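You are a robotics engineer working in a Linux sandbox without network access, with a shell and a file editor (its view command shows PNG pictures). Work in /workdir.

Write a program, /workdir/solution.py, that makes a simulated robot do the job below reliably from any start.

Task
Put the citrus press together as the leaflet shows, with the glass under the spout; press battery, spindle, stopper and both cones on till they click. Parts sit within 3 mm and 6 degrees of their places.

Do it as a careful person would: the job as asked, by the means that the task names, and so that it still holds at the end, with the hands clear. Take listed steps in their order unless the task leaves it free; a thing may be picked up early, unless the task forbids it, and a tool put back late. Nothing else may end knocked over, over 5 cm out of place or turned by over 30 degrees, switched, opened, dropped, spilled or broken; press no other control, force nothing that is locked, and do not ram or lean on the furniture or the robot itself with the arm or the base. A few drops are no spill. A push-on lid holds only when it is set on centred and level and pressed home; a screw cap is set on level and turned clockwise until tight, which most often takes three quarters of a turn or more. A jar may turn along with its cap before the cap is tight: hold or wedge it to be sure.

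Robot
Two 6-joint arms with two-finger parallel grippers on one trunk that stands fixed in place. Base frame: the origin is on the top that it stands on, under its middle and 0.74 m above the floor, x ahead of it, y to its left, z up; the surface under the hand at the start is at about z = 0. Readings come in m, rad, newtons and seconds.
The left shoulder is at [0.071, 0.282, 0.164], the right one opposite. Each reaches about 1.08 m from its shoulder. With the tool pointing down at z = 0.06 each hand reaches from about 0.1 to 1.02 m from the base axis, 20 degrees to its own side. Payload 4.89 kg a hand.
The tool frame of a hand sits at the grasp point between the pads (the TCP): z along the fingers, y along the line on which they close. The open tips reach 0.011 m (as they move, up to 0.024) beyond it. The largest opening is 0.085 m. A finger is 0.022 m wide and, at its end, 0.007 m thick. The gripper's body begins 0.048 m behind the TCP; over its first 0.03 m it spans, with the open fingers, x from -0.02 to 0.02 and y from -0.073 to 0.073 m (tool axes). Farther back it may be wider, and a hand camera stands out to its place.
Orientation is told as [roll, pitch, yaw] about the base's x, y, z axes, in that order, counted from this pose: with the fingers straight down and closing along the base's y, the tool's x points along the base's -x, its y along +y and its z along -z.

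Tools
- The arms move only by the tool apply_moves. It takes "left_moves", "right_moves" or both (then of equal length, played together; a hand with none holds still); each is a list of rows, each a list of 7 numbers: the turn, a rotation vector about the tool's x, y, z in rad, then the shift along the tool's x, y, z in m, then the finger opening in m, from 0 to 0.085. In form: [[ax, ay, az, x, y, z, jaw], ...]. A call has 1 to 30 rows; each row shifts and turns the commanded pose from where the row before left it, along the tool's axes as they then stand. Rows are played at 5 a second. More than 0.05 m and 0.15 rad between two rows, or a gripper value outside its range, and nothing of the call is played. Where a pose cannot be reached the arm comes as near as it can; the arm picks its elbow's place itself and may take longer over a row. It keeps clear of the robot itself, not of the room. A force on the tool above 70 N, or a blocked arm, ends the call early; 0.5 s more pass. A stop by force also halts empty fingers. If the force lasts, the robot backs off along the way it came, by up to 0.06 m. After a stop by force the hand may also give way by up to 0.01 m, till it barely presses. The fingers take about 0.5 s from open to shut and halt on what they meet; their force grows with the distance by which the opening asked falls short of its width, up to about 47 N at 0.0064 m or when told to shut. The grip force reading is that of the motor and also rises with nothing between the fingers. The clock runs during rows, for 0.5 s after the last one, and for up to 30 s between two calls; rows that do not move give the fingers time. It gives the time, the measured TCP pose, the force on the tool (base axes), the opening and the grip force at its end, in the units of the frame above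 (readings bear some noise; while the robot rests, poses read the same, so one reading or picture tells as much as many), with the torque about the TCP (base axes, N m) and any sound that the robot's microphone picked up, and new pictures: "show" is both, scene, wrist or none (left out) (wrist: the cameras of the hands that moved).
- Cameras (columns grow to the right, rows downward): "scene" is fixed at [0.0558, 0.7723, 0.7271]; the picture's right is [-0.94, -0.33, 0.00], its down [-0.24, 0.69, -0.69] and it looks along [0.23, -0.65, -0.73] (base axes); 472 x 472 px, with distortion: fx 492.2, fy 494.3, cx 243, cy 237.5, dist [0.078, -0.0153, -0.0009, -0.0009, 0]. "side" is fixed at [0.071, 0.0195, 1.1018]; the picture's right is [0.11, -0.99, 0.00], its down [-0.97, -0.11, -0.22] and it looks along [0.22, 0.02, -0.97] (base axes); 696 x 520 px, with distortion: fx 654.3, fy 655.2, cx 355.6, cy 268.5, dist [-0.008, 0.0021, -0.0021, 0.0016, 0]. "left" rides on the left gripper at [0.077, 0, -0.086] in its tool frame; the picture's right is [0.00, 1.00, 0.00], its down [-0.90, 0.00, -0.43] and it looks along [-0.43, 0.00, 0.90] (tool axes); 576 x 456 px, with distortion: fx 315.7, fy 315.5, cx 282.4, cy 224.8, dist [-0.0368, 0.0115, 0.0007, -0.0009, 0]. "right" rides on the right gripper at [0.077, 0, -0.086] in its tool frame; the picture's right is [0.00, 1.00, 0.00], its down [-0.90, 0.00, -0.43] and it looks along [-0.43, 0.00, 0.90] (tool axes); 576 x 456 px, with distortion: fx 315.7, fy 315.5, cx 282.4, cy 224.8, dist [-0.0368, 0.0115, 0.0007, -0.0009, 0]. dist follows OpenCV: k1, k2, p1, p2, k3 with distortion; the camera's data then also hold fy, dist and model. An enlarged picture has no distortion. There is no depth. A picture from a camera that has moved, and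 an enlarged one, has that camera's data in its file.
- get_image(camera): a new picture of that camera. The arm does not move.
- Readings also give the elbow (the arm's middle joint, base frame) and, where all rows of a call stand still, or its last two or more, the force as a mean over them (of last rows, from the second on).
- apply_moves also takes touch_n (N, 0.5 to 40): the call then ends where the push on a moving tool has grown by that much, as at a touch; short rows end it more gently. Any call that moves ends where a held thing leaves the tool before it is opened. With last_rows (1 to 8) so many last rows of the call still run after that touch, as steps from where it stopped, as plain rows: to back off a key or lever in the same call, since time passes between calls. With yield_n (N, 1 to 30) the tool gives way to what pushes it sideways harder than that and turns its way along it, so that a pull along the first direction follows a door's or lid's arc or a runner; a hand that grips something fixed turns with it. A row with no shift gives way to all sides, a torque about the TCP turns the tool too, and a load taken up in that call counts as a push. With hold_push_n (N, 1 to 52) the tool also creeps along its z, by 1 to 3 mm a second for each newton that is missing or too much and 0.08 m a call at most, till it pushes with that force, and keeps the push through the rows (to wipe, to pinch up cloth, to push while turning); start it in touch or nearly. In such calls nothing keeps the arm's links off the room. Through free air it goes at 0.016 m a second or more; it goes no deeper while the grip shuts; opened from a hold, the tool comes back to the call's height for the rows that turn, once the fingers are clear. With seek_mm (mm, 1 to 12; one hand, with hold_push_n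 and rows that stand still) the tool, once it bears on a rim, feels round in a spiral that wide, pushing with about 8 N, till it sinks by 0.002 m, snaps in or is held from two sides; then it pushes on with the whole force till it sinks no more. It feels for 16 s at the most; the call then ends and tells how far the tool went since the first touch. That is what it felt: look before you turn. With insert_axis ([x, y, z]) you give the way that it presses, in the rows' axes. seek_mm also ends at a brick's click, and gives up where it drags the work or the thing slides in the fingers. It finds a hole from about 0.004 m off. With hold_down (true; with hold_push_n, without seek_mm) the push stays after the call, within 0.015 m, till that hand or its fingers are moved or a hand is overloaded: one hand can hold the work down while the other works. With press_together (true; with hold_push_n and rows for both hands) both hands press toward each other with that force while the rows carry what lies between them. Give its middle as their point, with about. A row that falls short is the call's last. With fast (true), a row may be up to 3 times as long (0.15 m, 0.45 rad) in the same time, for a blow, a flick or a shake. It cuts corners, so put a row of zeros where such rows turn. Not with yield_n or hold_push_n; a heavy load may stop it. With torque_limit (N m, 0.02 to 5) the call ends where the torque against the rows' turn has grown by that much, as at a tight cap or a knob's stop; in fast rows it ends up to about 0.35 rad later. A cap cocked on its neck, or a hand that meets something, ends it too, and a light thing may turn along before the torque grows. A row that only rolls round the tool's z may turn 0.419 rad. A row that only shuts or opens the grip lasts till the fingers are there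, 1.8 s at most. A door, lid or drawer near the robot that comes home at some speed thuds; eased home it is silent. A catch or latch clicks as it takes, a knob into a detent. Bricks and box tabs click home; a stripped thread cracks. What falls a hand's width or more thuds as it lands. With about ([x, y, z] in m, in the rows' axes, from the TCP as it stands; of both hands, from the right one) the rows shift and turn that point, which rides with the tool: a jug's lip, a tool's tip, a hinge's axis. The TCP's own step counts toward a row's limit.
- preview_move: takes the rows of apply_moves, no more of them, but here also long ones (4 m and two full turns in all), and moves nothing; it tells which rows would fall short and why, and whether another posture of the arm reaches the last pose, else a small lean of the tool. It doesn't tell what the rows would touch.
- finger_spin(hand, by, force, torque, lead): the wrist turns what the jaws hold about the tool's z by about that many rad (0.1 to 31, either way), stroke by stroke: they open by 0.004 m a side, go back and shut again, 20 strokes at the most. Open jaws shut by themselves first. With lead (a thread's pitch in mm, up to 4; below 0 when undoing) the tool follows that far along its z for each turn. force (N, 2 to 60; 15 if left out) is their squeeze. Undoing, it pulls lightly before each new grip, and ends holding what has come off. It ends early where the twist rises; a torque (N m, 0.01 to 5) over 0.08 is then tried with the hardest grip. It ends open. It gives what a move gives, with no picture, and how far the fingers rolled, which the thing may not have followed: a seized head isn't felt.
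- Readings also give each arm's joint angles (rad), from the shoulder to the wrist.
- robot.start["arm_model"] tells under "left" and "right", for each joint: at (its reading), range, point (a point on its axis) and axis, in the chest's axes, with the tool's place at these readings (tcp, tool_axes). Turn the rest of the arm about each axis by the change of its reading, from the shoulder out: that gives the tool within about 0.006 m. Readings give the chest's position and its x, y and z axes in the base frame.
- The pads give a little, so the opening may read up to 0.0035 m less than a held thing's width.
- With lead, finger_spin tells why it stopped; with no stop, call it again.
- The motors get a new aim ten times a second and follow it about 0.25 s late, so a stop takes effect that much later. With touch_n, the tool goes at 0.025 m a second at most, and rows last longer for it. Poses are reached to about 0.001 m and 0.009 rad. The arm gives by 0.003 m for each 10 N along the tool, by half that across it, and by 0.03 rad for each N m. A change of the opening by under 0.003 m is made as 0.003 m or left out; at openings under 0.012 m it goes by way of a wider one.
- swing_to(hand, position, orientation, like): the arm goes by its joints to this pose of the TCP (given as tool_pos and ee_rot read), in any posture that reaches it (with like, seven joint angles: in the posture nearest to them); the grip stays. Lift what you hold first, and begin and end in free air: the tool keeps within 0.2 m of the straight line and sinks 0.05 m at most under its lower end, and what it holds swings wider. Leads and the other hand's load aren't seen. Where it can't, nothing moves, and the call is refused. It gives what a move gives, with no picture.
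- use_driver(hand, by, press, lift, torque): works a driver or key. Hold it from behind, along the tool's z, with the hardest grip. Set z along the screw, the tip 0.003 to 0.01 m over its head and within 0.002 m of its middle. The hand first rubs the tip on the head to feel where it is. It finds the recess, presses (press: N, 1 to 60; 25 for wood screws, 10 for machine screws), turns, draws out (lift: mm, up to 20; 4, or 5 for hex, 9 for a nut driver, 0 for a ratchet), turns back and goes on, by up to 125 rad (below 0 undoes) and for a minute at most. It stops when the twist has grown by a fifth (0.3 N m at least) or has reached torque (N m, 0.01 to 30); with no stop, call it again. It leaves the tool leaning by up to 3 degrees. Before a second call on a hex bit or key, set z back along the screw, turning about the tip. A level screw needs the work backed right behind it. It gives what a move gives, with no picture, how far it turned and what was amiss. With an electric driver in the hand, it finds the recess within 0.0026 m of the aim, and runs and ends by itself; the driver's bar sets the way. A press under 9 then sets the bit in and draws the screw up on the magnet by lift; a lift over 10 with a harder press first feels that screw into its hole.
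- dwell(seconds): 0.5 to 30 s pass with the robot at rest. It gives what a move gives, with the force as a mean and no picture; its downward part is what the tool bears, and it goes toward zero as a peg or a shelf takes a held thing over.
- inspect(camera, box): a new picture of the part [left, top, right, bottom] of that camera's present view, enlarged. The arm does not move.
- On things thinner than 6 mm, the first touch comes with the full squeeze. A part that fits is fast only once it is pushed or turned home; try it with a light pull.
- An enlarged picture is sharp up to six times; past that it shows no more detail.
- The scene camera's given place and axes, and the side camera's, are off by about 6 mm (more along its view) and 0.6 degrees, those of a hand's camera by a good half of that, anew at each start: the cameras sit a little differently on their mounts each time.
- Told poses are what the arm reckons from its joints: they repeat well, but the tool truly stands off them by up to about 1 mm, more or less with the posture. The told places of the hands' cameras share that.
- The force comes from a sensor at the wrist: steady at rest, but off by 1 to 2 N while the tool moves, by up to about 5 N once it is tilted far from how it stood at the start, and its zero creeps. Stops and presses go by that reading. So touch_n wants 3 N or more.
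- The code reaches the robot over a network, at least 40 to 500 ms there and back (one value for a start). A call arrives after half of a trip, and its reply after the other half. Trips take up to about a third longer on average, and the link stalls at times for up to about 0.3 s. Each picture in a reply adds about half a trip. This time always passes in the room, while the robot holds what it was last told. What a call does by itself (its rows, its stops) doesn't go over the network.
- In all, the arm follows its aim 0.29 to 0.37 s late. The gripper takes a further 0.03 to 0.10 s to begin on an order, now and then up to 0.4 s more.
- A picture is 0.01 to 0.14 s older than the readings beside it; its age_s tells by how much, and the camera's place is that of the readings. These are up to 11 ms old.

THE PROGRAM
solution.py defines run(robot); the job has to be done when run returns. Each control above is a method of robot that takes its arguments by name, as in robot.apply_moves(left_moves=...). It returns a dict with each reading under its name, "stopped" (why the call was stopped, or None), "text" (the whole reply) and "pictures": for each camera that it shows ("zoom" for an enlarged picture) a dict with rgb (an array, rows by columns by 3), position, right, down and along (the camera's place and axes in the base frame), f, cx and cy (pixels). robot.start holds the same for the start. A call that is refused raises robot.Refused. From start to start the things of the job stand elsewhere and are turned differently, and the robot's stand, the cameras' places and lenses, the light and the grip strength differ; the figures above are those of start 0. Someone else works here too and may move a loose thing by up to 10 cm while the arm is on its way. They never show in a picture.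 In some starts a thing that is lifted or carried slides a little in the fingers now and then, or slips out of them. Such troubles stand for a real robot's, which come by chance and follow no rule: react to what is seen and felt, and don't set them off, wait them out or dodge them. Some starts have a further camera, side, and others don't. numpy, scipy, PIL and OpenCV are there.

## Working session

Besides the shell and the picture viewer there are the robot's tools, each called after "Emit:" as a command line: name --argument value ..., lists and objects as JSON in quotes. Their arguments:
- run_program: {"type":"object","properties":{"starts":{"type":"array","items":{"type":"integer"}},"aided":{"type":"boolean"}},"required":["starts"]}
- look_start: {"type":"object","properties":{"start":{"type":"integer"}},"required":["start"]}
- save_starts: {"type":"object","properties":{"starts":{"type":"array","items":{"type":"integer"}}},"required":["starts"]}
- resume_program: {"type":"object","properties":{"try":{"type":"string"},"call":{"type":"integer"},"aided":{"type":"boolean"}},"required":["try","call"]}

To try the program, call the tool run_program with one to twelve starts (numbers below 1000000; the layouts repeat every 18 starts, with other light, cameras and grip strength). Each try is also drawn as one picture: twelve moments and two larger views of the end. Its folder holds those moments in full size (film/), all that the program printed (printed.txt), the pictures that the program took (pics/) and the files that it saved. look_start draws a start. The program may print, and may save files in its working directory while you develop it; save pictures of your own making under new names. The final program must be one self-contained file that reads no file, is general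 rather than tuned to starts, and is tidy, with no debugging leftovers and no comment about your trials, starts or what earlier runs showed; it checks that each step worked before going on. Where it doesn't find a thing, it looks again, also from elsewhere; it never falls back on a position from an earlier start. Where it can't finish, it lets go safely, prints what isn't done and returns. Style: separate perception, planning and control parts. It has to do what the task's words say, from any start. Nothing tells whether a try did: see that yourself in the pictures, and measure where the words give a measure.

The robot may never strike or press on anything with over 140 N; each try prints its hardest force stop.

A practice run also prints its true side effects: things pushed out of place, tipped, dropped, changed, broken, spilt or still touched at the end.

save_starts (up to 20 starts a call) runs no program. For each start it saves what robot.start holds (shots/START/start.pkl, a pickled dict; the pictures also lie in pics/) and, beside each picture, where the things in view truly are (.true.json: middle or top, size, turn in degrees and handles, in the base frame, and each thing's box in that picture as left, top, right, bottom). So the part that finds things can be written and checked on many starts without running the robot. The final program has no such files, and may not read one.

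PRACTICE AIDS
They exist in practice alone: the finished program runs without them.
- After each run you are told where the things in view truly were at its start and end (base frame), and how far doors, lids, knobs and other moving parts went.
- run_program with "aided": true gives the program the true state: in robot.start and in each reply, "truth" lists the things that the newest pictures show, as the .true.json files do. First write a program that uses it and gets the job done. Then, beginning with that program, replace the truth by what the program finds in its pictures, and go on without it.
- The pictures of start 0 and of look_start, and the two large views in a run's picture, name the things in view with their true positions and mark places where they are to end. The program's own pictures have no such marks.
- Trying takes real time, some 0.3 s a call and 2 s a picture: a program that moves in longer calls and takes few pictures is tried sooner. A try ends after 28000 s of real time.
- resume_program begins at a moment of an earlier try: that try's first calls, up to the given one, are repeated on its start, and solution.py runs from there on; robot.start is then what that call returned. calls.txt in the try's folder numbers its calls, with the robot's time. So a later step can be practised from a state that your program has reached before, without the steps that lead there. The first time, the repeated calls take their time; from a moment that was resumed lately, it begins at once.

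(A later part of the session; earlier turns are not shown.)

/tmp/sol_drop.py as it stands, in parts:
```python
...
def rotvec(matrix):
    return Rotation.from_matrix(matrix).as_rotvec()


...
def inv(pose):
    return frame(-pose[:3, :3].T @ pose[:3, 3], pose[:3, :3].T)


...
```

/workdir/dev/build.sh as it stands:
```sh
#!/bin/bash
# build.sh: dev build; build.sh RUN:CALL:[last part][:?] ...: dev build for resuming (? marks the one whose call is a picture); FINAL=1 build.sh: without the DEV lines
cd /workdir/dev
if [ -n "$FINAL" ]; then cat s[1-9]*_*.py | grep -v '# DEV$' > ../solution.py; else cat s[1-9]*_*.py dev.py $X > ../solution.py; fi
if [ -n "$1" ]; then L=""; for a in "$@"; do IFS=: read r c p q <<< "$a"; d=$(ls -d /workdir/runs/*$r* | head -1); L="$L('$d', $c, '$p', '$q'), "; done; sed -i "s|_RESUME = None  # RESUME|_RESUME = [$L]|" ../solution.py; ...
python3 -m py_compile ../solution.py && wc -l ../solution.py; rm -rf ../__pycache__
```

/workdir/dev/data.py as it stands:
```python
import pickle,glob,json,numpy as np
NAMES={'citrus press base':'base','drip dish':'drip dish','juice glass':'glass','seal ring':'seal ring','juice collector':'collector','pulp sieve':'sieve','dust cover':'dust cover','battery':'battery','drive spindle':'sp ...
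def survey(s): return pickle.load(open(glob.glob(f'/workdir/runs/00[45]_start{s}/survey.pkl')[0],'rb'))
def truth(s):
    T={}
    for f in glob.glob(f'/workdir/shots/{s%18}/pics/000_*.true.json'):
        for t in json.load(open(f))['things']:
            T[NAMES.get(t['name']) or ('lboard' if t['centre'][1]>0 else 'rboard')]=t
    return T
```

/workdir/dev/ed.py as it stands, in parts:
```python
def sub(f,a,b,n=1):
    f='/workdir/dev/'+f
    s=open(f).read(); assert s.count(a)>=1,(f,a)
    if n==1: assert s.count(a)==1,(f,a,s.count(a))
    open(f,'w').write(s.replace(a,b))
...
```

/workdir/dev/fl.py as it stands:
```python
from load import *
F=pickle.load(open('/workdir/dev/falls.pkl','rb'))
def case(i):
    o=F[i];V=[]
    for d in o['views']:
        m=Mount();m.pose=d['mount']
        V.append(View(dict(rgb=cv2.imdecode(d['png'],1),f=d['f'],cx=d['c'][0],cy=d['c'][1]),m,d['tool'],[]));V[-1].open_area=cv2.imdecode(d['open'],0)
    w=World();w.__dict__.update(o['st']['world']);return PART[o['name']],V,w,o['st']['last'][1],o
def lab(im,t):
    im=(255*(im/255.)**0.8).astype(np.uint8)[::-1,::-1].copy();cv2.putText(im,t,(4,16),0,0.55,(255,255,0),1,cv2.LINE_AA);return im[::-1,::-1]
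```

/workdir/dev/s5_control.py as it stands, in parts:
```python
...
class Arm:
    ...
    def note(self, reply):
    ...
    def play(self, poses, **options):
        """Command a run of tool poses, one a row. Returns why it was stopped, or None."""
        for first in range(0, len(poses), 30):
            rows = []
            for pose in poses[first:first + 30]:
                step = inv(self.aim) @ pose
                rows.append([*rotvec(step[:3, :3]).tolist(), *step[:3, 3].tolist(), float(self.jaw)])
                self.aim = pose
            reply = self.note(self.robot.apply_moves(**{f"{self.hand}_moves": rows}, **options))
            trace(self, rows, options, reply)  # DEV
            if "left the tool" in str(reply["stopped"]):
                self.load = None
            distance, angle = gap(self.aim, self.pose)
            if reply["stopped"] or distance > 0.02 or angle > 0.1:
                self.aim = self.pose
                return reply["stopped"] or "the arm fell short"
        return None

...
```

```bash
cd /workdir/dev; sed -n 330,643p s3_perception.py
```

```text
def find_held(shape, guesses, view, hiders):
    """How a shape lies between the pads: as in one of these poses in the tool, or slid and swung from there."""
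    axes = view.tool[:3, :3]
    fits = [refit(shape, view.tool @ guess, [view], freedom((1, 0.6, 0.7), (1, 2, 1), axes),
                  freedom((5, 1, 5), (3, 10, 4), axes), hiders) for guess in guesses]
    return max(fits, key=lambda f: f.merit)


def sweep(shape, poses, views, reach, step=3 * MM, masks=None, slack=0.0):
    """Slide each pose over the table by up to reach. Returns the best of each, the best first.

    masks: for each view, the pixels that count. slack: how far off an edge may lie.
    """
    ticks = np.arange(-reach, reach + step / 2, step)
    shifts = np.stack([*np.meshgrid(ticks, ticks), np.zeros((len(ticks),) * 2)], 2).reshape(-1, 3)
    spacing, found = np.clip(shape.radius / 7, 2 * MM, 20 * MM), []
    for pose in poses:
        total, count, most = np.zeros(len(shifts)), np.zeros(len(shifts)), 1
        for view, mask in zip(views, masks or [view.open_area > 0 for view in views]):
            pixel, depth = view.project(apply(pose, shape.middle))
            if (np.abs(pixel - view.size / 2) > view.size / 2 + 0.5 * shape.radius / depth * view.focal).any():
                continue
            outline = view.outline(shape, pose, spacing)
            if len(outline.places) < 6:
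                continue
            local = (np.float32(apply(inv(view.pose), outline.places)).T[:, None]
                     + np.float32(shifts @ view.pose[:3, :3]).T[..., None])
            pixels = np.moveaxis(local[:2] * (view.focal / local[2]) + np.float32(view.centre)[:, None, None], 0, 2)
            counts = mask.ravel()[view.index(pixels)]
            total += (view.support(shape, outline, pixels, slack) * counts).sum(1)
            count, most = count + counts.sum(1), max(most, len(outline.places))
        scores = total / (count + most + 10)
        found.append(Fit(shifted(pose, shifts[scores.argmax()]), scores.max()))
    return sorted(found, key=lambda f: -f.score)


def distinct(fits, shape, apart, most):
    """The best fits that lie apart from each other."""
    kept = []
    for one in sorted(fits, key=lambda f: -f.score):
        middle = apply(one.pose, shape.middle)
        if len(kept) < most and all(np.linalg.norm(middle - apply(k.pose, shape.middle)) > apart for k in kept):
            kept.append(one)
    return kept


def grid(area, step):
    """Places on the table that cover area = (x from, x to, y from, y to)."""
    xs, ys = (np.arange(a + step / 2, b + step / 2, step) for a, b in (area[:2], area[2:]))
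    return np.stack([*np.meshgrid(xs, ys, indexing="ij"), np.zeros((len(xs), len(ys)))], 2)


def peaks(views, layers, area, height, size, most):
    """The places at a height where the views agree that their layers are high over a patch of this size."""
    step = 3 * MM
    places = grid(area, step) + height * Z
    total, count = np.zeros(places.shape[:2]), np.zeros(places.shape[:2])
    for view, layer in zip(views, layers):
        pixels = view.project(places)[0]
        shown = view.shows(pixels)
        total += np.sqrt(cv2.GaussianBlur(sample(layer, pixels) * shown, (0, 0), size / 3 / step)) * shown
        count += shown
    level = cv2.GaussianBlur(total / (count + 0.7), (0, 0), 1.5)
    tops = (level == cv2.dilate(level, np.ones((11, 11)))) & (level > max(0.4 * level.max(), 0.03))
    return list(places[tops][np.argsort(-level[tops])][:most])


def resting(shape, axes, place, floor):
    """The pose with these axes that is centred over place and has its lowest point on the floor."""
    origin = place - axes[:, 2] * shape.middle[2]
    return frame([*origin[:2], floor - (shape.points @ axes[2]).min()], axes)


def rest_axes(part, tilts, step):
    """The ways a part can lie on a level top with its axis at these tilts, every step degrees round."""
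    angles = []
    for tilt in tilts:
        upright = tilt in (0, 180)
        span = 360 if not upright else 360 // part.symmetry if part.symmetry else 1
        rolls = (0,) if upright or not part.symmetry else (0, 90) if part.symmetry == 2 else (180, 135, 225)
        angles += product(rolls, [tilt], range(0, span, step))
    return list(Rotation.from_euler("zyz", angles, degrees=True).as_matrix()) if angles else []


TABLE = (0.07, 0.58, -0.66, 0.62)       # where things may stand: x from, x to, y from, y to
GROUND = 6 * MM                         # near enough the height of the table, the boards and the base's foot
LEVEL = freedom((3, 3, 2), (0, 0, 5))
ASKEW = freedom((3, 3, 3), (9, 9, 7))
SURE = 0.27                             # the least score at which a fit is believed
CERTAIN = 0.6                           # a score that no other way of lying is likely to beat


def around(place, reach):
    return (max(place[0] - reach, TABLE[0]), min(place[0] + reach, TABLE[1]), place[1] - reach, place[1] + reach)


def scan(shape, views, area, floor, yaws=(0,), most=4, tile=0.088, masks=None):
    """The likeliest poses of an upright shape anywhere in the area."""
    poses = [resting(shape, rot(math.radians(yaw) * Z), place, floor)
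             for place in grid(area, tile).reshape(-1, 3) for yaw in yaws]
    return distinct(sweep(shape, poses, views, tile / 2, 4 * MM, masks), shape, shape.radius / 2, most)


def best_fit(shape, starts, views, twists, hiders=()):
    fits = [fit(shape, start.pose, views, twists, hiders) for start in starts]
    return max(fits, key=lambda f: f.score, default=Fit(frame(), 0.0))


def find_base(views, area=TABLE):
    body = Shape(*BASE.solids[1:4])
    poses = [rough.pose @ frame(axes=rot(yaw * Z))
             for rough in scan(body, views, area, body.low[2], most=2) for yaw in np.radians(range(0, 360, 10))]
    return best_fit(BASE, sweep(BASE, poses, views, 3 * MM)[:3], views, LEVEL)


def find_boards(views, known):
    starts = scan(BOARD, views, (0.22, 0.44, -0.52, 0.5), 0, yaws=(-9, -3, 3, 9), tile=0.11)
    fits = distinct([fit(BOARD, s.pose, views, LEVEL, known) for s in starts], BOARD, 0.25, 2)
    return [f.pose for f in fits if f.score > SURE]


def in_the_open(shape, pose, views, masks):
    """The share of a shape that lies in the masks of the views, in the view where that is greatest."""
    points = apply(pose, shape.points)
    return max(mask.flat[view.index(view.project(points)[0])].mean() for view, mask in zip(views, masks))


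def find_sockets(views, known, boards):
    masks = [view.unexplained(known) for view in views]
    starts = [start for board in boards
              for start in scan(SOCKET, views, around(board[:3, 3], 0.13), BOARD_TOP, most=6, masks=masks)]
    fits = [fit(SOCKET, start.pose, views, LEVEL) for start in starts]
    fits = [f for f in fits if f.score > SURE and in_the_open(SOCKET, f.pose, views, masks) > 0.8]
    return [f.pose for f in distinct(fits, SOCKET, 0.03, 2)]


def find_leaflet(views, known):
    poses = [frame(place, rot(math.radians(yaw) * Z)) @ LEAFLET_UPRIGHT
             for place in grid((0.41, 0.62, -0.3, 0.3), 0.1).reshape(-1, 3) for yaw in (-8, -4, 0, 4, 8)]
    found = best_fit(LEAFLET, sweep(LEAFLET, poses, views, 0.05, 4 * MM)[:4], views, LEVEL, known)
    return found.pose if found.score > SURE else None


def find_right_end(views):
    """How far to the right the table's wood is seen to go."""
    places = grid((0.2, 0.56, -0.9, -0.5), 0.01)
    wood, seen = np.zeros((2, places.shape[1]))
    for view in views:
        pixels = view.project(places)[0]
        seen += view.shows(pixels).sum(0)
        wood += (view.shows(pixels) & (sample(view.tint("plain"), pixels) < 0.5)).sum(0)
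    return places[0, (seen >= 8) & (wood > 0.85 * seen), 1].min(initial=-0.5)


def settle(part, start, views, hiders=()):
    """Fit a loose part closely; it is taken to lie level unless a tilt fits clearly better."""
    askew = fit(part.shape, start, views, ASKEW, hiders)
    up = askew.pose[2, :3]
    options = [axes[2] for axes in rest_axes(part, part.rests + part.stopovers + (180,), 360)]
    if part.symmetry == 2:
        options += [option * [-1, -1, 1] for option in options]
    elif not part.symmetry:
        options = [[*(unit(up[:2]) * math.hypot(*option[:2])), option[2]] for option in options]
    nearest = max(options, key=lambda option: up @ option)
    levelled = turned(askew.pose, turn_between(askew.pose[:3, :3] @ nearest, Z), apply(askew.pose, part.shape.middle))
    level = fit(part.shape, levelled, views, LEVEL, hiders)
    return askew if askew.score > 1.08 * level.score else level


def turned_to_spout(part, found, views, hiders):
    """The fit of a round part with a spout, turned about its axis to where the views show that."""
    bowl, spout = Shape(part.shape.solids[0]), Shape(*part.shape.solids[1:])
    starts = [found.pose @ frame(axes=rot(angle * Z)) for angle in np.radians(range(0, 360, 8))]
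    fits = [fit(spout, start, views, freedom((0.7, 4, 0.7), (0, 0, 2), start[:3, :3]), [*hiders, (bowl, found.pose)])
            for start in starts]
    merits = [f.merit for f in fits]
    log("spout", merits[0], max(merits), 8 * np.argmax(merits), max(merits[4:-3]))  # DEV
    if max(merits) < 1.2 * merits[0]:
        return found
    angle = heading(apply(inv(found.pose) @ fits[np.argmax(merits)].pose, spout.middle))
    return fit(part.shape, found.pose @ frame(axes=rot(angle * Z)), views, freedom((1, 1, 1), (1, 1, 1)), hiders)


def gleams(points, views, masks):
    """Whether most of these points gleam, as far as they lie in the masks of the views."""
    indices = [view.index(view.project(points)[0]) for view in views]
    values = np.concatenate([view.gleam.flat[k][mask.flat[k]] for view, mask, k in zip(views, masks, indices)])
    return values.sum() > 0.6 * len(values)


def likely_places(part, views, known, masks, area, floor, size):
    """Where in the area the views show a part's colour, its gleam or else many edges."""
    shape = part.shape
    if shape.tints:
        alike = [k for k in known if k[0] is LEAFLET or k[0].tints[:1] == shape.tints[:1]]
        layers = [view.tint(shape.tints[0]) * (view.covered_by(alike) == 0) for view in views]
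    else:
        layers = [np.float32(view.gleam if part.shiny else (view.responses.max(0) / 255) ** 3) * mask
                  for view, mask in zip(views, masks)]
    return peaks(views, layers, area, floor + min(part.height, size) / 2, size, 3 if shape.tints else 8)


def find_part(part, views, known):
    """The best guess at a part that lies on the table as it is usually laid out."""
    shape = part.shape
    masks = None if shape.tints else [view.unexplained(known) for view in views]
    places = likely_places(part, views, known, masks, TABLE, GROUND, 0.022)
    if part.rests[0] == 0:
        places = ([f.pose[:3, 3] for f in scan(shape, views, TABLE, GROUND, masks=masks)] if masks else []) + places
        places = places[:4]

    def plausible(pose):
        return (abs(apply(pose, shape.points)[:, 2].min() - GROUND) < 11 * MM
                and (masks is None or in_the_open(shape, pose, views, masks) > 0.6)
                and (not part.shiny or gleams(apply(pose, along_line(0 * Z, part.height * Z, 3 * MM)), views, masks)))

    starts, best = [], Fit(frame(), 0.0)
    for place, tilt in product(places, part.rests):
        poses = [resting(shape, axes, place, GROUND) for axes in rest_axes(part, [tilt], 15)]
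        starts += sweep(shape, poses, views, 15 * MM, masks=masks)[:2]
    starts = sorted((f for f in starts if plausible(f.pose)), key=lambda f: -f.score)
    for start in starts[:5]:
        if start.score > 0.6 * starts[0].score:
            found = settle(part, start.pose, views, known)
            found.score += 0.1 * part.shiny
            if found.score > best.score and plausible(found.pose):
                best = found
    return best


def is_steady(shape, pose, things):
    """Whether a shape could lie so: borne by the table or by these things, and not inside them."""
    points = apply(pose, shape.points)
    room = clearances(points, np.zeros(len(points)), things)
    if not -6 * MM < room.min() < 6 * MM:
        return False
    return polygon_distance(apply(pose, shape.middle)[None, :2], hull(points[room < 6 * MM]))[0] < 5 * MM


class Search:
    """A search for a part that may lie any way up. Its fits are scored by the edges that nothing known accounts for.

    known: the things that may hide it. boards: their poses.
    """

    def __init__(self, part, views, known, boards):
        self.part, self.views, self.known = part, views, known
        self.body = replace(part, shape=Shape(part.shape.solids[0]), symmetry=0) if part.symmetry == 1 else part
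        self.things = known + [(BOARD, pose) for pose in boards]
        self.unlined = [view.unlined(self.things) for view in views]
        self.best = Fit(frame(), 0.0)

    @cached_property
    def ways(self):
        """Axes that cover all the ways in which the part may lie or lean."""
        part, found = self.body, []
        steady = {*part.rests, *part.upsets}
        for tilt in [*steady, *(t for t in range(0, 181, 20) if all(abs(t - other) > 9 for other in steady))]:
            if tilt <= 90 or not part.turns_over:
                count = 18 if part.symmetry else max(round(18 * math.sin(math.radians(tilt))), 1)
                found += rest_axes(part, [tilt], 360 // count)
        return found

    def evidence(self, pose):
        shape, total, count = self.body.shape, 0.0, 120
        for view, mask in zip(self.views, self.unlined):
            outline = view.outline(shape, pose, max(shape.radius / 14, MM), self.known)
            counts = mask.ravel()[view.index(outline.pixels)]
            if counts.any():
                total += view.support(shape, outline, outline.pixels, shape.flutes)[counts].sum()
                count += counts.sum()
        return total / count * (1.2 if is_steady(shape, pose, self.things) else 0.9)

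    def consider(self, pose, bias=1.0):
        self.best = max(self.best, Fit(pose, bias * self.evidence(pose)), key=lambda f: f.score)

    def refine(self, start):
        rough = fit(self.body.shape, start, self.views, freedom((4, 4, 5), (11, 11, 11)), self.known)
        self.consider(settle(self.body, rough.pose, self.views, self.known).pose)

    def try_places(self, places, masks):
        """Try every way of lying near each of these places, which are at the heights of their floors."""
        shape, starts = self.body.shape, []
        for place in places:
            poses = [resting(shape, axes, place, place[2]) for axes in self.ways]
            starts += sweep(shape, poses, self.views, 0.02 if shape.tints else 0.04, 4 * MM, masks, shape.radius / 14)[:4]
        for start in sorted(starts, key=lambda f: -f.score)[:10]:
            self.refine(start.pose)

    def on_table(self, area):
        shape = self.body.shape
        masks = self.unlined if shape.tints else [mask & view.unexplained(self.known)
                                                  for view, mask in zip(self.views, self.unlined)]
        size = 0.022 if shape.tints or self.part.shiny else shape.radius
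        places = likely_places(self.body, self.views, self.known, masks, area, GROUND, size)
        self.try_places([np.array([*place[:2], GROUND]) for place in places], masks)

    def on_top(self, middles):
        """Look round the middles of raised floors."""
        places = middles
        if self.body.shape.tints:
            places = [np.array([*place[:2], middle[2]]) for middle in middles for place in
                      likely_places(self.body, self.views, self.known, None, around(middle, 0.05), middle[2], 0.022)]
        self.try_places(places, self.unlined)


def misplacement(part, pose):
    """How far a part at a pose in the base's frame is off its seat: sideways, upward, and by what angle."""
    if part.turns_over and pose[2, 2] < 0:
        pose = pose @ frame(part.height * Z, DOWN)
    offset = apply(pose, part.height / 2 * Z) - part.height / 2 * Z - np.array(part.seat) * MM
    span = 2 * np.pi / max(part.symmetry, 1)
    twist = abs((heading(pose[:3, 0]) + span / 2) % span - span / 2) if part.symmetry else 0.0
    return math.hypot(*offset[:2]), offset[2], math.degrees(math.hypot(angle_between(pose[:3, 2], Z), twist))
```

```bash
cd /workdir/dev; FINAL=1 ./build.sh; cat t5.py t2.py; (./r t2.py 18 19 20 21 22 23 24 25 26 > /tmp/t2a.txt 2>&1 &) ; (./r t2.py 27 28 29 30 31 32 33 34 35 > /tmp/t2b.txt 2>&1 &)
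```

```text
2448 ../solution.py
from load import *
# t5.py part tilt starts...: recovery plans for a part lying at a tilt near where it stood
p=next(q for q in PARTS if q.name.startswith(sys.argv[1]));tilt=float(sys.argv[2]);R=np.random.default_rng(1)
for s in map(int,sys.argv[3:]):
    w=survey_world(s);pl=Planner(w,start_of(s))
    for q in PARTS[:PARTS.index(p)]: del w.loose[q.name];w.fitted[q.name]=frame(np.array(q.seat)*MM)
    home=w.loose.pop(p.name)[:3,3]
    while True:
        a=R.uniform(0,6.3);place=home+R.uniform(0.02,0.08)*np.array([np.cos(a),np.sin(a),0])
        pose=resting(p.shape,rot(a*Z)@rot(np.radians(tilt)*Y),place,0);pts=apply(pose,p.shape.points)
        on=[polygon_distance(apply(inv(b),pts)[:,:2],BOARD.solids[0].plan) for b in w.boards]
        if any(o.max()<0.01 for o in on): pose=shifted(pose,BOARD_TOP*Z)
        if clearances(apply(pose,p.shape.points),np.zeros(len(pts))-0.0005,w.obstacles()).min()>0: break
    w.loose[p.name]=pose;o='';t0=time.time();w0=where(pose)
    for k in range(5):
        t=GraspPlanner(pl,p).plan(pose)
        o+='NONE' if t is None else '%s%.1f w%d %d/%d'%(t.hand[0],t.cost,t.grip.width,np.degrees(np.arccos(min(1,-t.pick[2,2]))),np.degrees(np.arccos(min(1,-t.place[2,2]))))
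        if t is None or t.rest is None: break
        pose=landing(p,t.rest);o+='>(%d)'%np.degrees(angle_between(pose[:3,2],Z))
    print(s,w0,o,'%.0fs'%(time.time()-t0),flush=True)
from load import *
for s in map(int,sys.argv[1:]):
    w=survey_world(s);T=truth(s);pl=Planner(w,start_of(s));print(s,end=' ')
    for p in PARTS:
        t0=time.time();pose=w.loose[p.name]
        if np.abs(apply(pose,p.shape.middle)-T[p.name]['centre']).max()>0.005: print('WRONG',end=' ')
        o=''
        for k in range(4):
            t=GraspPlanner(pl,p).plan(pose)
            o+='NONE' if t is None else '%s%.1f %d/%d%s'%(t.hand[0],t.cost,np.degrees(np.arccos(min(1,-t.pick[2,2]))),np.degrees(np.arccos(min(1,-t.place[2,2]))),'' if t.opening-t.grip.width*MM>0.012 else 'n')
            if t is None or t.rest is None: break
            pose=t.rest;o+='>'
        if t is None or t.cost>2 or k: print(p.name[:3],o,'(%.0fs)'%(time.time()-t0) if time.time()-t0>4 else '',end='|')
        del w.loose[p.name];w.fitted[p.name]=frame(np.array(p.seat)*MM)
    print(flush=True)
```

```bash
sleep 420; cat /tmp/t2a.txt /tmp/t2b.txt
```

```text
18 bat r9.2 40/40>r3.7 30/59>r0.8 10/10 (23s)|dri r3.0 8/8 |spi r12.7 20/14>l8.0 26/70 (16s)|sea l6.9 22/42 |
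19 bat r6.8 61/19 |dri r3.0 8/7 |spi l10.8 15/3>r6.6 45/50 (16s)|sea l7.7 42/42 |
20 bat r5.1 19/70 |dri l3.2 7/7 |spi l10.0 3/4>r7.8 26/70 (16s)|sea l7.4 18/42 |
21 bat l6.7 20/20>r4.9 39/50 (7s)|dri l3.4 8/7 |spi l17.5 36/34n>l8.2 26/70 (16s)|sea l8.2 36/36 |
22 bat r8.0 30/30>r5.0 40/50 (7s)|dri l3.8 8/7 |spi l8.0 25/70 (5s)|sea l8.7 25/36 |
23 bat r4.1 39/50 |dri l4.6 16/15 |spi l7.1 35/70 (5s)|sea r8.9 48/48 |
24 dri l7.1 10/24>r3.1 8/7 |spi l6.8 25/70 (6s)|sea l6.6 22/42 |
25 bat r3.5 40/50>r0.7 10/10 (6s)|dri l3.2 7/7 |spi r15.3 29/70n (10s)|sea l7.8 36/36 |
26 bat r4.4 49/40 |dri l2.9 0/0 |spi l12.1 15/15>l6.7 26/70 (16s)|sea l8.0 36/36 |
27 bat l3.3 30/59>r0.7 10/10 (5s)|dri l6.9 8/24>l3.5 8/8 |spi r7.1 25/70 (5s)|sea l7.8 36/36 |sto l14.1 29/60>r6.4 29/59 (18s)|
28 bat r5.0 30/59 |dri l8.5 20/32>r4.2 16/15 |spi l6.2 46/50 (6s)|sea l7.7 42/42 |
29 dri l3.4 8/7 |spi l6.4 45/50 (5s)|sea l7.8 36/36 |
30 bat r10.0 0/0>r8.2 39/50 (9s)|dri r3.1 7/8 |spi l11.9 2/14>r8.4 26/70 (15s)|sea l6.7 22/42 |
31 bat r4.1 40/50 |dri r3.4 7/7 |spi l9.8 3/4>r7.8 26/70 (14s)|sea l6.9 22/42 |sto l16.0 40/50>l6.0 30/59 (6s)|
32 bat r7.8 0/0>l5.1 59/29 (9s)|dri l3.9 7/7 |spi r7.2 26/70n (6s)|sea l7.8 36/36 |sma r3.1 12/24 |
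33 bat l4.4 39/50>r0.8 10/10 (6s)|dri l3.8 7/7 |spi r14.8 25/70n (9s)|sea l7.7 17/42 |
34 bat r8.8 29/59n>r0.6 10/10 (6s)|dri l3.4 8/7 |spi r6.5 25/70 (8s)|sea l7.8 36/36 |
35 bat r6.9 0/0>r5.1 39/50 (9s)|dri l3.9 8/8 |spi r6.5 26/70 (6s)|sea l7.8 36/36 |
```

```bash
cd /workdir/dev; (timeout 500 ./r t5.py sieve 180 18 19 20 21 22 23 24 25 > /tmp/a.txt 2>&1 &); timeout 500 ./r t5.py collector 180 18 19 20 21 22 23 24 25 > /tmp/b.txt 2>&1; sleep 20; cat /tmp/a.txt /tmp/b.txt
```

```text
18 [382.65 375.08  35.  ] tilt 180.0 yaw 118.8 l8.5 w39 49/65>(0)l0.6 w3 0/0 4s
19 [331.05 398.3   35.  ] tilt 180.0 yaw 18.4 l7.9 w39 50/64>(0)l0.6 w3 0/0 3s
20 [386.65 222.89  35.  ] tilt 180.0 yaw 92.0 l8.0 w39 50/64>(0)l0.6 w3 0/0 4s
21 [408.66 282.86  35.  ] tilt 180.0 yaw 90.9 l8.1 w39 49/64>(0)l0.6 w3 0/0 4s
22 [356.65 258.76  35.  ] tilt 180.0 yaw 45.1 l8.0 w39 50/64>(0)l0.6 w3 0/0 4s
23 [350.78 206.24  35.  ] tilt 180.0 yaw 41.3 l7.9 w39 50/64>(0)l0.6 w3 0/0 4s
24 [347.77 426.58  35.  ] tilt 180.0 yaw -165.7 l8.8 w39 50/65>(0)l0.6 w3 0/0 4s
25 [359.89 284.68  35.  ] tilt 180.0 yaw -14.2 l7.9 w39 50/64>(0)l0.6 w3 0/0 4s
18 [324.75 244.59  41.6 ] tilt 180.0 yaw 4.7 l6.9 w38 50/72>(0)l0.5 w3 0/0 8s
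19 [360.81 299.05  41.6 ] tilt 180.0 yaw -67.4 l7.0 w38 50/72>(0)l0.6 w3 0/0 8s
20 [374.21 129.    41.6 ] tilt 180.0 yaw 18.4 l6.8 w38 50/72>(0)l0.6 w3 0/0 9s
21 [365.8  210.65  41.6 ] tilt 180.0 yaw -61.0 l7.1 w38 50/72>(0)l0.6 w3 0/0 10s
22 [332.37 196.6   41.6 ] tilt 180.0 yaw -70.6 l7.0 w38 50/72>(0)l0.6 w3 0/0 8s
23 [407.44 136.16  41.6 ] tilt 180.0 yaw -106.6 l7.0 w38 50/72>(0)r0.6 w3 0/0 7s
24 [397.99 254.37  41.6 ] tilt 180.0 yaw 90.9 NONE 2s
25 [315.48 146.52  41.6 ] tilt 180.0 yaw -4.9 l7.5 w38 50/72>(0)l0.7 w3 0/0 7s
```

```bash
cd /workdir/runs; ls | tail -20; grep -n -A14 "DROP" 035_start80/log.txt | sed -n '/sieve/,$p' | head -5; grep -n -A30 "===== sieve" 035_start80/log.txt; grep -n -A30 "===== sieve" 035_start82/log.txt
```

```text
030_start78
030_start79
030_start80
030_start81
030_start82
030_start83
031_start84
031_start85
031_start86
031_start87
031_start88
031_start89
032_start88
033_start87
034_start85
035_start78
035_start80
035_start81
035_start82
036_start80
206: 523  1278 ===== sieve
207- 523  1278 @
208- 531  1297 close look 0.80 [445.4 465.6   7.7] tilt 0.0 yaw 0.0 d[ 0.2  0.6 -0.2] r[0. 0. 0.]
209- 531  1297 plan left 0.6 w3 open 20 tilt 0/0 seat
210- 535  1306 pre-grasp 0.80 d[ 0.2  0.1 -0.1] r[-0. -0.  0.]
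211- 539  1315 @
212- 540  1315 DROP 8 10 [313.9  88.2 180. ] tilt 0.3 yaw -63.3
213- 540  1315 SETBACK dropped
214- 540  1315 @
215- 550  1337 search 0.68 [434.4 189.7  31.1] tilt 175.7 yaw -179.9
216- 550  1337 @
217- 559  1362 settled 0.65 [434.6 189.4  31. ] tilt 175.7 yaw -180.0
218- 559  1362 close look 0.92 [434.6 189.4  31. ] tilt 175.7 yaw -180.0 d[ 0.2 -0.4 -0.1] r[ 0.4 -0.9 -0. ]
219- 559  1362 drag ('left', '[432.5 187.3  29. ] tilt 180.0 yaw 150.0', array([ -6.95, -39.39,   0.  ]))
220- 566  1383 SETBACK there is no way to take it as it lay
221- 566  1383 @
222- 576  1402 search 0.82 [432.7 179.8  31.6] tilt 174.6 yaw -179.9
223- 576  1402 @
224- 585  1424 settled 0.66 [432.5 180.1  30.9] tilt 175.4 yaw -180.0
225- 585  1424 close look 0.92 [432.5 180.1  30.9] tilt 175.4 yaw -180.0 d[-0.2  0.3 -0.8] r[-0.5 -1.1 -0. ]
226- 585  1424 drag ('left', '[430.7 178.1  28.6] tilt 180.0 yaw 150.0', array([ -6.95, -39.39,   0.  ]))
227- 592  1447 SETBACK there is no way to take it as it lay
228- 592  1447 @
229- 602  1464 search 0.81 [430.5 165.2  31.2] tilt 175.0 yaw 180.0
230- 602  1464 @
231- 611  1488 settled 0.60 [430.6 165.2  30.5] tilt 175.2 yaw -180.0
232- 611  1488 close look 0.86 [430.6 165.2  30.5] tilt 175.2 yaw -180.0 d[ 0.1  0.  -0.8] r[-0.2  0.9  0. ]
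233- 611  1488 drag ('left', '[428.7 163.3  28.1] tilt 180.0 yaw 150.0', array([  6.95, -39.39,   0.  ]))
234- 618  1509 SETBACK there is no way to take it as it lay
235- 618  1509 @
236- 628  1527 search 0.81 [432.7 150.4  26.6] tilt 180.0 yaw -180.0
261: 813  1956 ===== sieve
262- 813  1956 @
263- 820  1968 close look 0.72 [461.7 304.6   7.8] tilt 0.0 yaw -0.0 d[-0.2 -0.   0.2] r[ 0. -0. -0.]
264- 820  1968 plan left 0.6 w3 open 20 tilt 0/0 seat
265- 824  1974 pre-grasp 0.78 d[0.3 0.2 0. ] r[-0.  0.  0.]
266- 828  1983 @
267- 829  1983 DROP 8 9 [363.8 -56.2 181.4] tilt 0.2 yaw -48.9
268- 829  1983 SETBACK dropped
269- 829  1983 @
270- 840  2009 search 0.64 [453.9  69.4  32.3] tilt 175.5 yaw -118.5
271- 840  2009 @
272- 849  2031 settled 0.55 [454.2  69.5  30.7] tilt 174.9 yaw -118.6
273- 849  2031 close look 0.79 [454.2  69.5  30.7] tilt 174.9 yaw -118.6 d[ 0.2  0.1 -1.6] r[ 0.9  0.  -0. ]
274- 849  2031 drag ('right', '[456.8  70.3  28. ] tilt 180.0 yaw -90.0', array([  6.95, -39.39,   0.  ]))
275- 857  2055 SETBACK there is no way to take it as it lay
276- 857  2055 @
277- 867  2073 search 0.84 [455.1  65.6  32.1] tilt 175.6 yaw -179.9
278- 867  2073 @
279- 878  2108 settled 0.61 [454.6  66.   31. ] tilt 175.8 yaw -179.9
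280- 878  2108 close look 0.83 [454.6  66.   31. ] tilt 175.8 yaw -179.9 d[-0.5  0.4 -1. ] r[ 0.4 -0.7 -0. ]
281- 878  2108 drag ('right', '[457.5  66.8  29.2] tilt 180.0 yaw -90.0', array([  6.95, -39.39,   0.  ]))
282- 886  2133 SETBACK there is no way to take it as it lay
283- 886  2133 @
284- 896  2151 search 0.84 [455.5  64.7  32. ] tilt 175.7 yaw -179.9
285- 896  2151 @
286- 907  2188 settled 0.59 [455.2  65.2  31.1] tilt 175.8 yaw -179.9
287- 907  2188 close look 0.81 [455.2  65.2  31.1] tilt 175.8 yaw -179.9 d[-0.3  0.5 -0.9] r[ 0.6 -0.7 -0. ]
288- 907  2188 drag ('right', '[458.1  66.   29.3] tilt 180.0 yaw -90.0', array([  6.95, -39.39,   0.  ]))
289- 915  2212 SETBACK there is no way to take it as it lay
290- 915  2212 @
291- 925  2230 search 0.83 [456.6  63.4  32.2] tilt 175.8 yaw -179.9
```

```bash
cd /workdir/dev; cat ed.py; python3 - <<'E'
from ed import *
sub('s5_control.py','''            rows = []
            for pose in poses[first:first + 30]:
                step = inv(self.aim) @ pose
                rows.append([*rotvec(step[:3, :3]).tolist(), *step[:3, 3].tolist(), float(self.jaw)])
                self.aim = pose
            reply = self.note(self.robot.apply_moves(**{f"{self.hand}_moves": rows}, **options))
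''','''            stretch = [self.aim, *poses[first:first + 30]]
            steps = [inv(a) @ b for a, b in zip(stretch, stretch[1:])]
            rows = [[*rotvec(step[:3, :3]).tolist(), *step[:3, 3].tolist(), float(self.jaw)] for step in steps]
            reply = self.note(self.robot.apply_moves(**{f"{self.hand}_moves": rows}, **options))
            self.aim = stretch[-1]
''')
E
grep -n "TABLE" s*.py
```

```text
def sub(f,a,b,n=1):
    f='/workdir/dev/'+f
    s=open(f).read(); assert s.count(a)>=1,(f,a)
    if n==1: assert s.count(a)==1,(f,a,s.count(a))
    open(f,'w').write(s.replace(a,b))
def cut(f,a,b,new):
    f='/workdir/dev/'+f
    s=open(f).read(); i=s.index(a); j=s.index(b,i) if b else len(s)
    open(f,'w').write(s[:i]+new+s[j:])
s3_perception.py:414:TABLE = (0.07, 0.58, -0.66, 0.62)       # where things may stand: x from, x to, y from, y to
s3_perception.py:423:    return (max(place[0] - reach, TABLE[0]), min(place[0] + reach, TABLE[1]), place[1] - reach, place[1] + reach)
s3_perception.py:438:def find_base(views, area=TABLE):
s3_perception.py:536:    places = likely_places(part, views, known, masks, TABLE, GROUND, 0.022)
s3_perception.py:538:        places = ([f.pose[:3, 3] for f in scan(shape, views, TABLE, GROUND, masks=masks)] if masks else []) + places
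s6_scout.py:65:                    found = self.find_fallen(PART[name], views, TABLE, found.pose)
```

View /workdir/start0/pics/000_side.png

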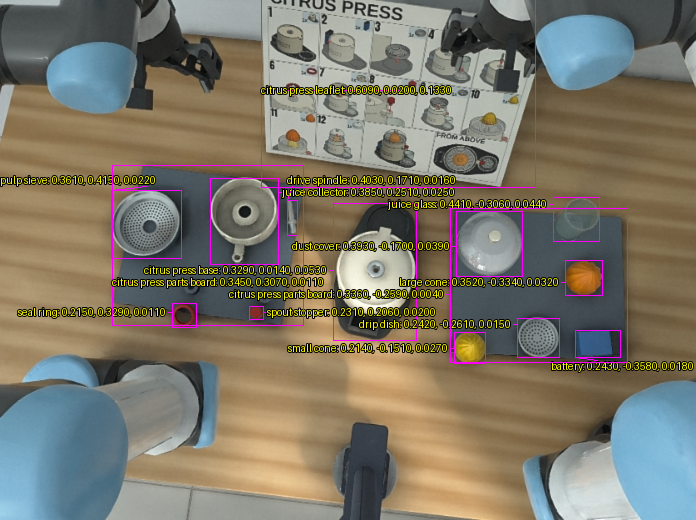

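```bash
cd /workdir/runs; grep -n -A75 "===== glass" 035_start82/log.txt | cut -c1-170 | head -100; cat 035_start82/printed.txt | head -50; ls 035_start82 | grep -v "^v"
```

```text
77: 252   582 ===== glass
78- 252   582 @
79- 259   606 close look 0.75 [ 450.9 -421.5    8.8] tilt 0.0 yaw 0.0 d[ 0.5 -0.2 -0. ] r[ 0. -0.  0.]
80- 259   606 plan right 0.5 w55 open 70 tilt 0/0 seat
81- 263   617 pre-grasp 0.63 d[ 0.1 -0.1 -0.2] r[-0.  0. -0.]
82- 267   626 @
83- 268   626 DROP 4 9 [ 412.1 -270.7  132. ] tilt 0.1 yaw 40.5
84- 268   626 SETBACK dropped
85- 268   626 @
86- 279   650 search 0.21 [ 372.  -128.2   71.5] tilt 122.9 yaw 150.3
87- 279   650 SETBACK it isn't to be seen
88- 279   650 @
89- 317   731 base 0.58 [364.2 -56.8   0.3] tilt 0.0 yaw -97.8
90- 317   731 spindle 0.66 [287.7 323.1  18.8] tilt 96.0 yaw 135.1
91- 317   731 glass 0.29 [235.5 627.2  79.6] tilt 144.0 yaw 90.0
92- 317   731 @
93- 327   786 settled 0.06 [232.6 629.2  78.4] tilt 142.8 yaw 90.5
94- 327   786 close look 0.17 [225.6 633.2  38.9] tilt 88.5 yaw -1.3 d[ -9.9   6.  -40.7] r[-43.4 -43.1  81.9]
95- 327   786 SETBACK it isn't where it was
96- 327   786 @
97- 336   798 search 0.26 [ 10.6 758.9  32.7] tilt 90.0 yaw -50.7
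98- 336   798 SETBACK it isn't to be seen
99- 336   798 @
100- 373   874 base 0.59 [364.2 -56.7   0.2] tilt 0.0 yaw -97.7
101- 373   874 glass 0.34 [383.6 627.6  79.4] tilt 145.5 yaw 90.0
102- 373   874 @
103- 383   921 settled 0.04 [390.5 612.3  89.9] tilt 180.0 yaw 89.8
104- 383   921 close look 0.21 [363.8 681.   44. ] tilt 106.6 yaw 82.1 d[-19.8  53.4 -35.4] r[-38.9  -2.3  -0.8]
105- 383   921 SETBACK it isn't where it was
106- 383   921 @
107- 392   936 search 0.21 [525.5 685.4  36.3] tilt 101.2 yaw 80.8
108- 392   936 SETBACK it isn't to be seen
109- 392   936 FAILED glass
110- 392   936 ===== spindle
111- 392   936 @
112- 429  1010 base 0.61 [364.1 -56.7   0.4] tilt 0.0 yaw -97.7
113- 429  1010 spindle 0.70 [288.1 323.   19.7] tilt 96.0 yaw 133.3
114- 429  1010 glass 0.29 [184.8 626.3  80.8] tilt 146.2 yaw 90.0
115- 429  1010 @
116- 436  1056 settled 0.55 [287.6 322.7  19.5] tilt 96.0 yaw 133.1
117- 436  1056 close look 0.49 [287.6 322.7  19.5] tilt 96.0 yaw 133.1 d[-0.6 -0.4 -0.1] r[ 0.  -0.   0.2]
118- 436  1056 plan left 6.3 w10 open 25 tilt 46/50 seat
119- 440  1068 pre-grasp 0.40 d[ 0.6  0.3 -0.1] r[ 0.   0.  -1.2]
120- 444  1077 @
121- 445  1077 DROP 9 17 [338.1 101.1  99.6] tilt 48.9 yaw -143.3
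122- 445  1077 SETBACK dropped
123- 445  1077 @
124- 455  1096 search 0.52 [332.3 103.9  24. ] tilt 108.9 yaw 96.4
125- 455  1096 @
126- 466  1142 settled 0.67 [332.7 103.4  24.5] tilt 108.8 yaw 96.7
127- 466  1142 close look 0.63 [332.7 103.4  24.5] tilt 108.8 yaw 96.7 d[ 0.5 -0.5  0.5] r[-0.2  0.1 -0.2]
128- 466  1142 plan right 10.0 w10 open 25 tilt 9/4 rest [308.2 388.2  11.3] tilt 96.0 yaw 135.0
129- 470  1161 pre-grasp 0.61 d[-0.3 -0.1 -0.1] r[ 0.  -0.   0.1]
130- 474  1170 @
131- 477  1175 in hand 0.76 51 d[0.1 0.2 0.4] r[0.  0.  0.3]
132- 479  1180 down at [-0.77  0.2   0.01] force [0.4 0.1 0.9]
133- 481  1184 @
134- 488  1208 settled 0.54 [307.  388.6  11.3] tilt 96.0 yaw -119.1
135- 488  1208 close look 0.49 [307.  388.6  11.3] tilt 96.0 yaw -119.1 d[-0.4  0.2  0.1] r[-0.1  0.1 -0. ]
136- 488  1208 plan left 7.8 w10 open 25 tilt 26/70 seat
137- 492  1221 pre-grasp 0.48 d[-0.1  0.2 -0. ] r[-0.  0. -0.]
138- 496  1230 @
139- 499  1237 in hand 0.58 60 d[-0.1  0.   0.1] r[ 0.   0.2 -0. ]
140- 499  1237 base 0.74 70 d[-0.4 -0.4 -0. ] r[0. 0. 0.]
141- 502  1242 in hand 0.63 60 d[-0.1 -0.   0.1] r[ 0.   0.1 -0.1]
142- 502  1242 base 0.66 189 d[0.2 0.1 0.1] r[ 0.  0. -0.]
143- 504  1247 touch at [-0.06 -0.25  1.1 ] force [-3.4 -0.4 -2.4]
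144- 505  1248 press 15 at [ 0.54 -0.05  0.6 ] force [-2.9  0.  -1.4] False
145- 506  1251 press 25 at [ 0.04  0.05 -3.2 ] force [-3.1 -1.3 -5.8] True
146- 508  1254 ===== seal ring
147- 508  1254 @
148- 515  1268 close look 0.71 [228.3 274.5   8.6] tilt 0.0 yaw 0.0 d[-0.1 -0.2  0.3] r[-0. -0.  0.]
149- 515  1268 plan left 7.7 w7 open 21 tilt 42/42 seat
150- 519  1276 pre-grasp 0.74 d[ 0.2  0.1 -0.4] r[-0. -0.  0.]
151- 523  1285 @
152- 524  1285 DROP 4 9 [377.5 101.7 152.1] tilt 0.4 yaw -12.7
--
171: 580  1398 ===== glass
172- 580  1398 @
173- 589  1433 settled 0.06 [176.2 624.8  86.2] tilt 152.4 yaw 88.5
174- 589  1433 close look 0.25 [210.4 680.   42.8] tilt 109.4 yaw 95.9 d[ 25.6  53.7 -38. ] r[-36.9   1.5   1.3]
175- 589  1433 SETBACK it isn't where it was
176- 589  1433 @
177- 598  1447 search 0.23 [160.5 680.   45.1] tilt 107.9 yaw 97.6
178- 598  1447 SETBACK it isn't to be seen
179- 598  1447 @
180- 636  1524 base 0.58 [364.4 -56.6   0. ] tilt 0.0 yaw -97.7
181- 636  1524 glass 0.34 [ 576.6 -261.2   27.7] tilt 88.5 yaw -59.5
182- 636  1524 @
183- 645  1570 settled 0.58 [ 577.1 -260.7   26.7] tilt 88.5 yaw -59.8
184- 645  1570 close look 0.46 [ 577.1 -260.7   26.7] tilt 88.5 yaw -59.8 d[ 0.5  0.4 -1. ] r[-0.   0.   0.4]
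185- 645  1570 plan right 5.2 w55 open 70 tilt 35/70 seat
186- 650  1590 pre-grasp 0.56 d[-0.2 -0.2 -0.4] r[-0.   0.   0.1]
187- 654  1599 @
188- 657  1607 in hand 0.61 178 d[-0.3  0.4  0.7] r[-0.1 -0.1 -0.3]
189- 657  1607 base 0.64 158 d[-0.3 -0.4 -0.1] r[ 0.  0. -0.]
190- 660  1612 in hand 0.55 177 d[ 0.2 -0.2 -0.1] r[0.1 0.1 0.1]
191- 660  1612 base 0.66 327 d[ 0.1 -0.2  0.1] r[ 0.   0.  -0.1]
192- 662  1616 touch at [-0.73  0.51 -0.18] force [-0.2  0.5  2.6]
193- 664  1620 @
battery: dropped
battery: it isn't to be seen
battery: it isn't to be seen
drip dish: dropped
glass: dropped
glass: it isn't to be seen
glass: it isn't where it was
glass: it isn't to be seen
glass: it isn't where it was
glass: it isn't to be seen
FAILED glass
spindle: dropped
seal ring: dropped
glass: it isn't where it was
glass: it isn't to be seen
collector: dropped
collector: it sits askew
stopper: dropped
sieve: dropped
sieve: there is no way to take it as it lay
sieve: there is no way to take it as it lay
sieve: there is no way to take it as it lay
sieve: there is no way to take it as it lay
sieve: there is no way to take it as it lay
FAILED sieve
small cone: dropped
large cone: dropped
large cone: it isn't to be seen
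dust cover: dropped
dust cover: it isn't to be seen
dust cover: it has slid in the fingers
dust cover: it isn't where it was
Traceback (most recent call last):
  File "solution.py", line 2482, in run
    job.assemble_all()
    ~~~~~~~~~~~~~~~~^^
  File "solution.py", line 2460, in assemble_all
    if (part.name == "collector" and not self.assemble(glass)) or not self.assemble(part):
                                                                      ~~~~~~~~~~~~~^^^^^^
  File "solution.py", line 2581, in assemble
    if not _assemble(self, part, most_setbacks):
           ~~~~~~~~~^^^^^^^^^^^^^^^^^^^^^^^^^^^
  File "solution.py", line 2444, in assemble
    self.step(part)
    ~~~~~~~~~^^^^^^
  File "solution.py", line 2424, in step
calls.txt
film
film.png
kept.pkl
log.txt
pics
printed.txt
solution.py
states.pkl
trace.txt
```

```bash
cd /workdir/dev; cat gs.py load.py; grep -n "is_steady" *.py
```

```text
from fl import *
def floors(w):
    top=max([PART[name].seat[2]+3 for name in ("collector","sieve") if name in w.fitted]+[100])
    return list(apply(w.base,np.array([(0,0,top),(0,0,top+12),(100,0,21 if "glass" in w.fitted else 14)])*MM))
ims=[]
for i in map(int,sys.argv[2:]):
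    p,V,w,place,o=case(i);w.loose.pop(p.name,None);t0=time.time();wide=len(V)>3
    S=Search(p,V,w.hiders()+[(PEDESTALS,frame())],w.boards)
    if sys.argv[1]=='v':
        c=S.consider;S.consider=lambda pose:(print('   %.2f'%S.evidence(pose),is_steady(S.body.shape,pose,S.things),where(pose)),c(pose))
    S.on_table(TABLE if wide else around(place,0.2))
    if S.best.score<0.5 and (wide or np.linalg.norm(w.base[:2,3]-place[:2])<0.2): S.on_top(floors(w))
    f=S.best;m=S.body.shape.middle
    d=np.linalg.norm(apply(o['old'],m)-apply(f.pose,m))/MM;a=np.degrees(angle_between(o['old'][:3,2],f.pose[:3,2]))
    print(i,p.name[:9],'%.2f>%.2f'%(S.evidence(o['old']),f.score)+' u'[not is_steady(S.body.shape,f.pose,S.things)],'=' if d<4 and (a<8 or a>172 and p.turns_over) else 'DIFF %.0f %.0f t%.0f'%(d,a,np.degrees(angle_between(Z,f.pose[:3,2]))),'%.0fs'%(time.time()-t0),flush=True)
    m=apply(f.pose,m);v=min(V,key=lambda v:np.linalg.norm(v.project(m)[0]-v.size/2));c=np.clip(v.project(m)[0],125,v.size-125).astype(int)
    ims.append(lab(draw(v,[(S.body.shape,f.pose)])[c[1]-125:c[1]+125,c[0]-125:c[0]+125],'%d %.2f'%(i,f.score)))
show(ims,min(6,len(ims)))
import sys,types,pickle,time
def load(*files):
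    m=types.ModuleType('sol');sys.modules['sol']=m
    for f in files: exec(compile(open('/workdir/dev/'+f).read(),f,'exec'),m.__dict__)
    return m
import glob,os
M=load(*[os.path.basename(f) for f in sorted(glob.glob('/workdir/dev/s[1-9]*_*.py'))])
globals().update({k:v for k,v in M.__dict__.items() if not k.startswith('__')})
from data import *
np.set_printoptions(precision=2,suppress=True,linewidth=170)
def survey_views(s):
    mounts={h:Mount() for h in HANDS};V=[];out=pickle.load(open('/workdir/dev/mounts.pkl','rb'))
    for d in survey(s): v=View(d['p'],mounts[d['h']],d['T'],[(finger_shape(d['jaw']),d['T'])]);v.h=d['h'];V.append(v)
    for h in HANDS: mounts[h].pose=CAMERA_MOUNT@out[s,h,'tool',0][0]
    return V
M.log=M.snap=M.keep=M.change=M.where=M.show_transfer=lambda *a,**k:None
def draw(v,things,col=(0,255,0),im=None):
    im=v.rgb.copy() if im is None else im
    for sh,T in things:
        for p in v.outline(sh,T,max(0.0015,sh.radius/40)).pixels: cv2.circle(im,(int(p[0]*8),int(p[1]*8)),5,col,-1,cv2.LINE_AA,3)
    return im
ORDER=['small cone','large cone','battery','seal ring','stopper','collector','sieve','drip dish','dust cover','S','spindle','glass']
SC={}
def survey_world(s,fresh=False):
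    fn=f'/tmp/world{s}.pkl'
    w=World()
    if os.path.exists(fn) and not fresh: w.__dict__.update(pickle.load(open(fn,'rb')));return w
    V=survey_views(s);w.base=find_base(V).pose
    known=w.press();w.boards=find_boards(V,known);w.leaflet=find_leaflet(V,known);known.append((LEAFLET,w.leaflet))
    for n in ORDER:
        if n=='S': w.sockets=find_sockets(V,known,w.boards);known+=[(SOCKET,p) for p in w.sockets];continue
        f=find_part(PART[n],V,known);SC[n]=round(f.score*100)
        if f.score<1.25*SURE or 'ALL' in os.environ: f=Scout(None,w).find_fallen(PART[n],V,TABLE,f.pose);SC[n]='%d>%d'%(SC[n],f.score*100)
        w.loose[n]=f.pose;known.append((PART[n].shape,w.loose[n]))
    w.right_end=min(-0.58,find_right_end(V)+0.012,min(b[1,3] for b in w.boards)-0.36)
    pickle.dump(w.__dict__,open(fn,'wb'));return w
def start_of(s): return pickle.load(open(f'/workdir/shots/{s%18}/start.pkl','rb'))
def unpickle(f):
    out=[]
    with open(f,'rb') as h:
        try:
            while True: out.append(pickle.load(h))
        except (EOFError,pickle.UnpicklingError): return out
def rundir(run): return sorted(glob.glob(f'/workdir/runs/*{run}*'))[0]
def kept(run,label='',calls=(0,9999)):
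    K=[k for k in unpickle(rundir(run)+'/kept.pkl') if label in k['label'] and calls[0]<=k['call']<=calls[1]]
    for k in K:
        V=[]
        for d in k['views']:
            m=Mount();m.pose=d['mount']
            V.append(View(dict(rgb=cv2.imdecode(d['png'],1),f=d['f'],cx=d['c'][0],cy=d['c'][1]),m,d['tool'],[]));V[-1].open_area=cv2.imdecode(d['open'],0)
        k['views']=V
    return K
def state(run,call):
    st=[s for s in unpickle(rundir(run)+'/states.pkl') if s['call']<=call][-1];w=World();w.__dict__.update(st['world']);return w,Planner(w,st['start']),st
def where(p): return "%s tilt %.1f yaw %.1f" % (p[:3, 3] / MM, np.degrees(angle_between(p[:3, 2], Z)), np.degrees(heading(p[:3, 0])))
def show(ims,cols=2,f='/tmp/m.png'):
    ims=[i[::-1,::-1] for i in ims]
    while len(ims)%cols: ims.append(0*ims[0])
    cv2.imwrite(f,np.vstack([np.hstack(ims[i:i+cols]) for i in range(0,len(ims),cols)])[...,::-1])
gs.py:10:        c=S.consider;S.consider=lambda pose:(print('   %.2f'%S.evidence(pose),is_steady(S.body.shape,pose,S.things),where(pose)),c(pose))
gs.py:15:    print(i,p.name[:9],'%.2f>%.2f'%(S.evidence(o['old']),f.score)+' u'[not is_steady(S.body.shape,f.pose,S.things)],'=' if d<4 and (a<8 or a>172 and p.turns_over) else 'DIFF %.0f %.0f t%.0f'%(d,a,np.degrees(angle_between(Z,f.pose[:3,2]))),'%.0fs'%(time.time()-t0),flush=True)
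s3_perception.py:560:def is_steady(shape, pose, things):
s3_perception.py:601:        return total / count * (1.2 if is_steady(shape, pose, self.things) else 0.9)
```

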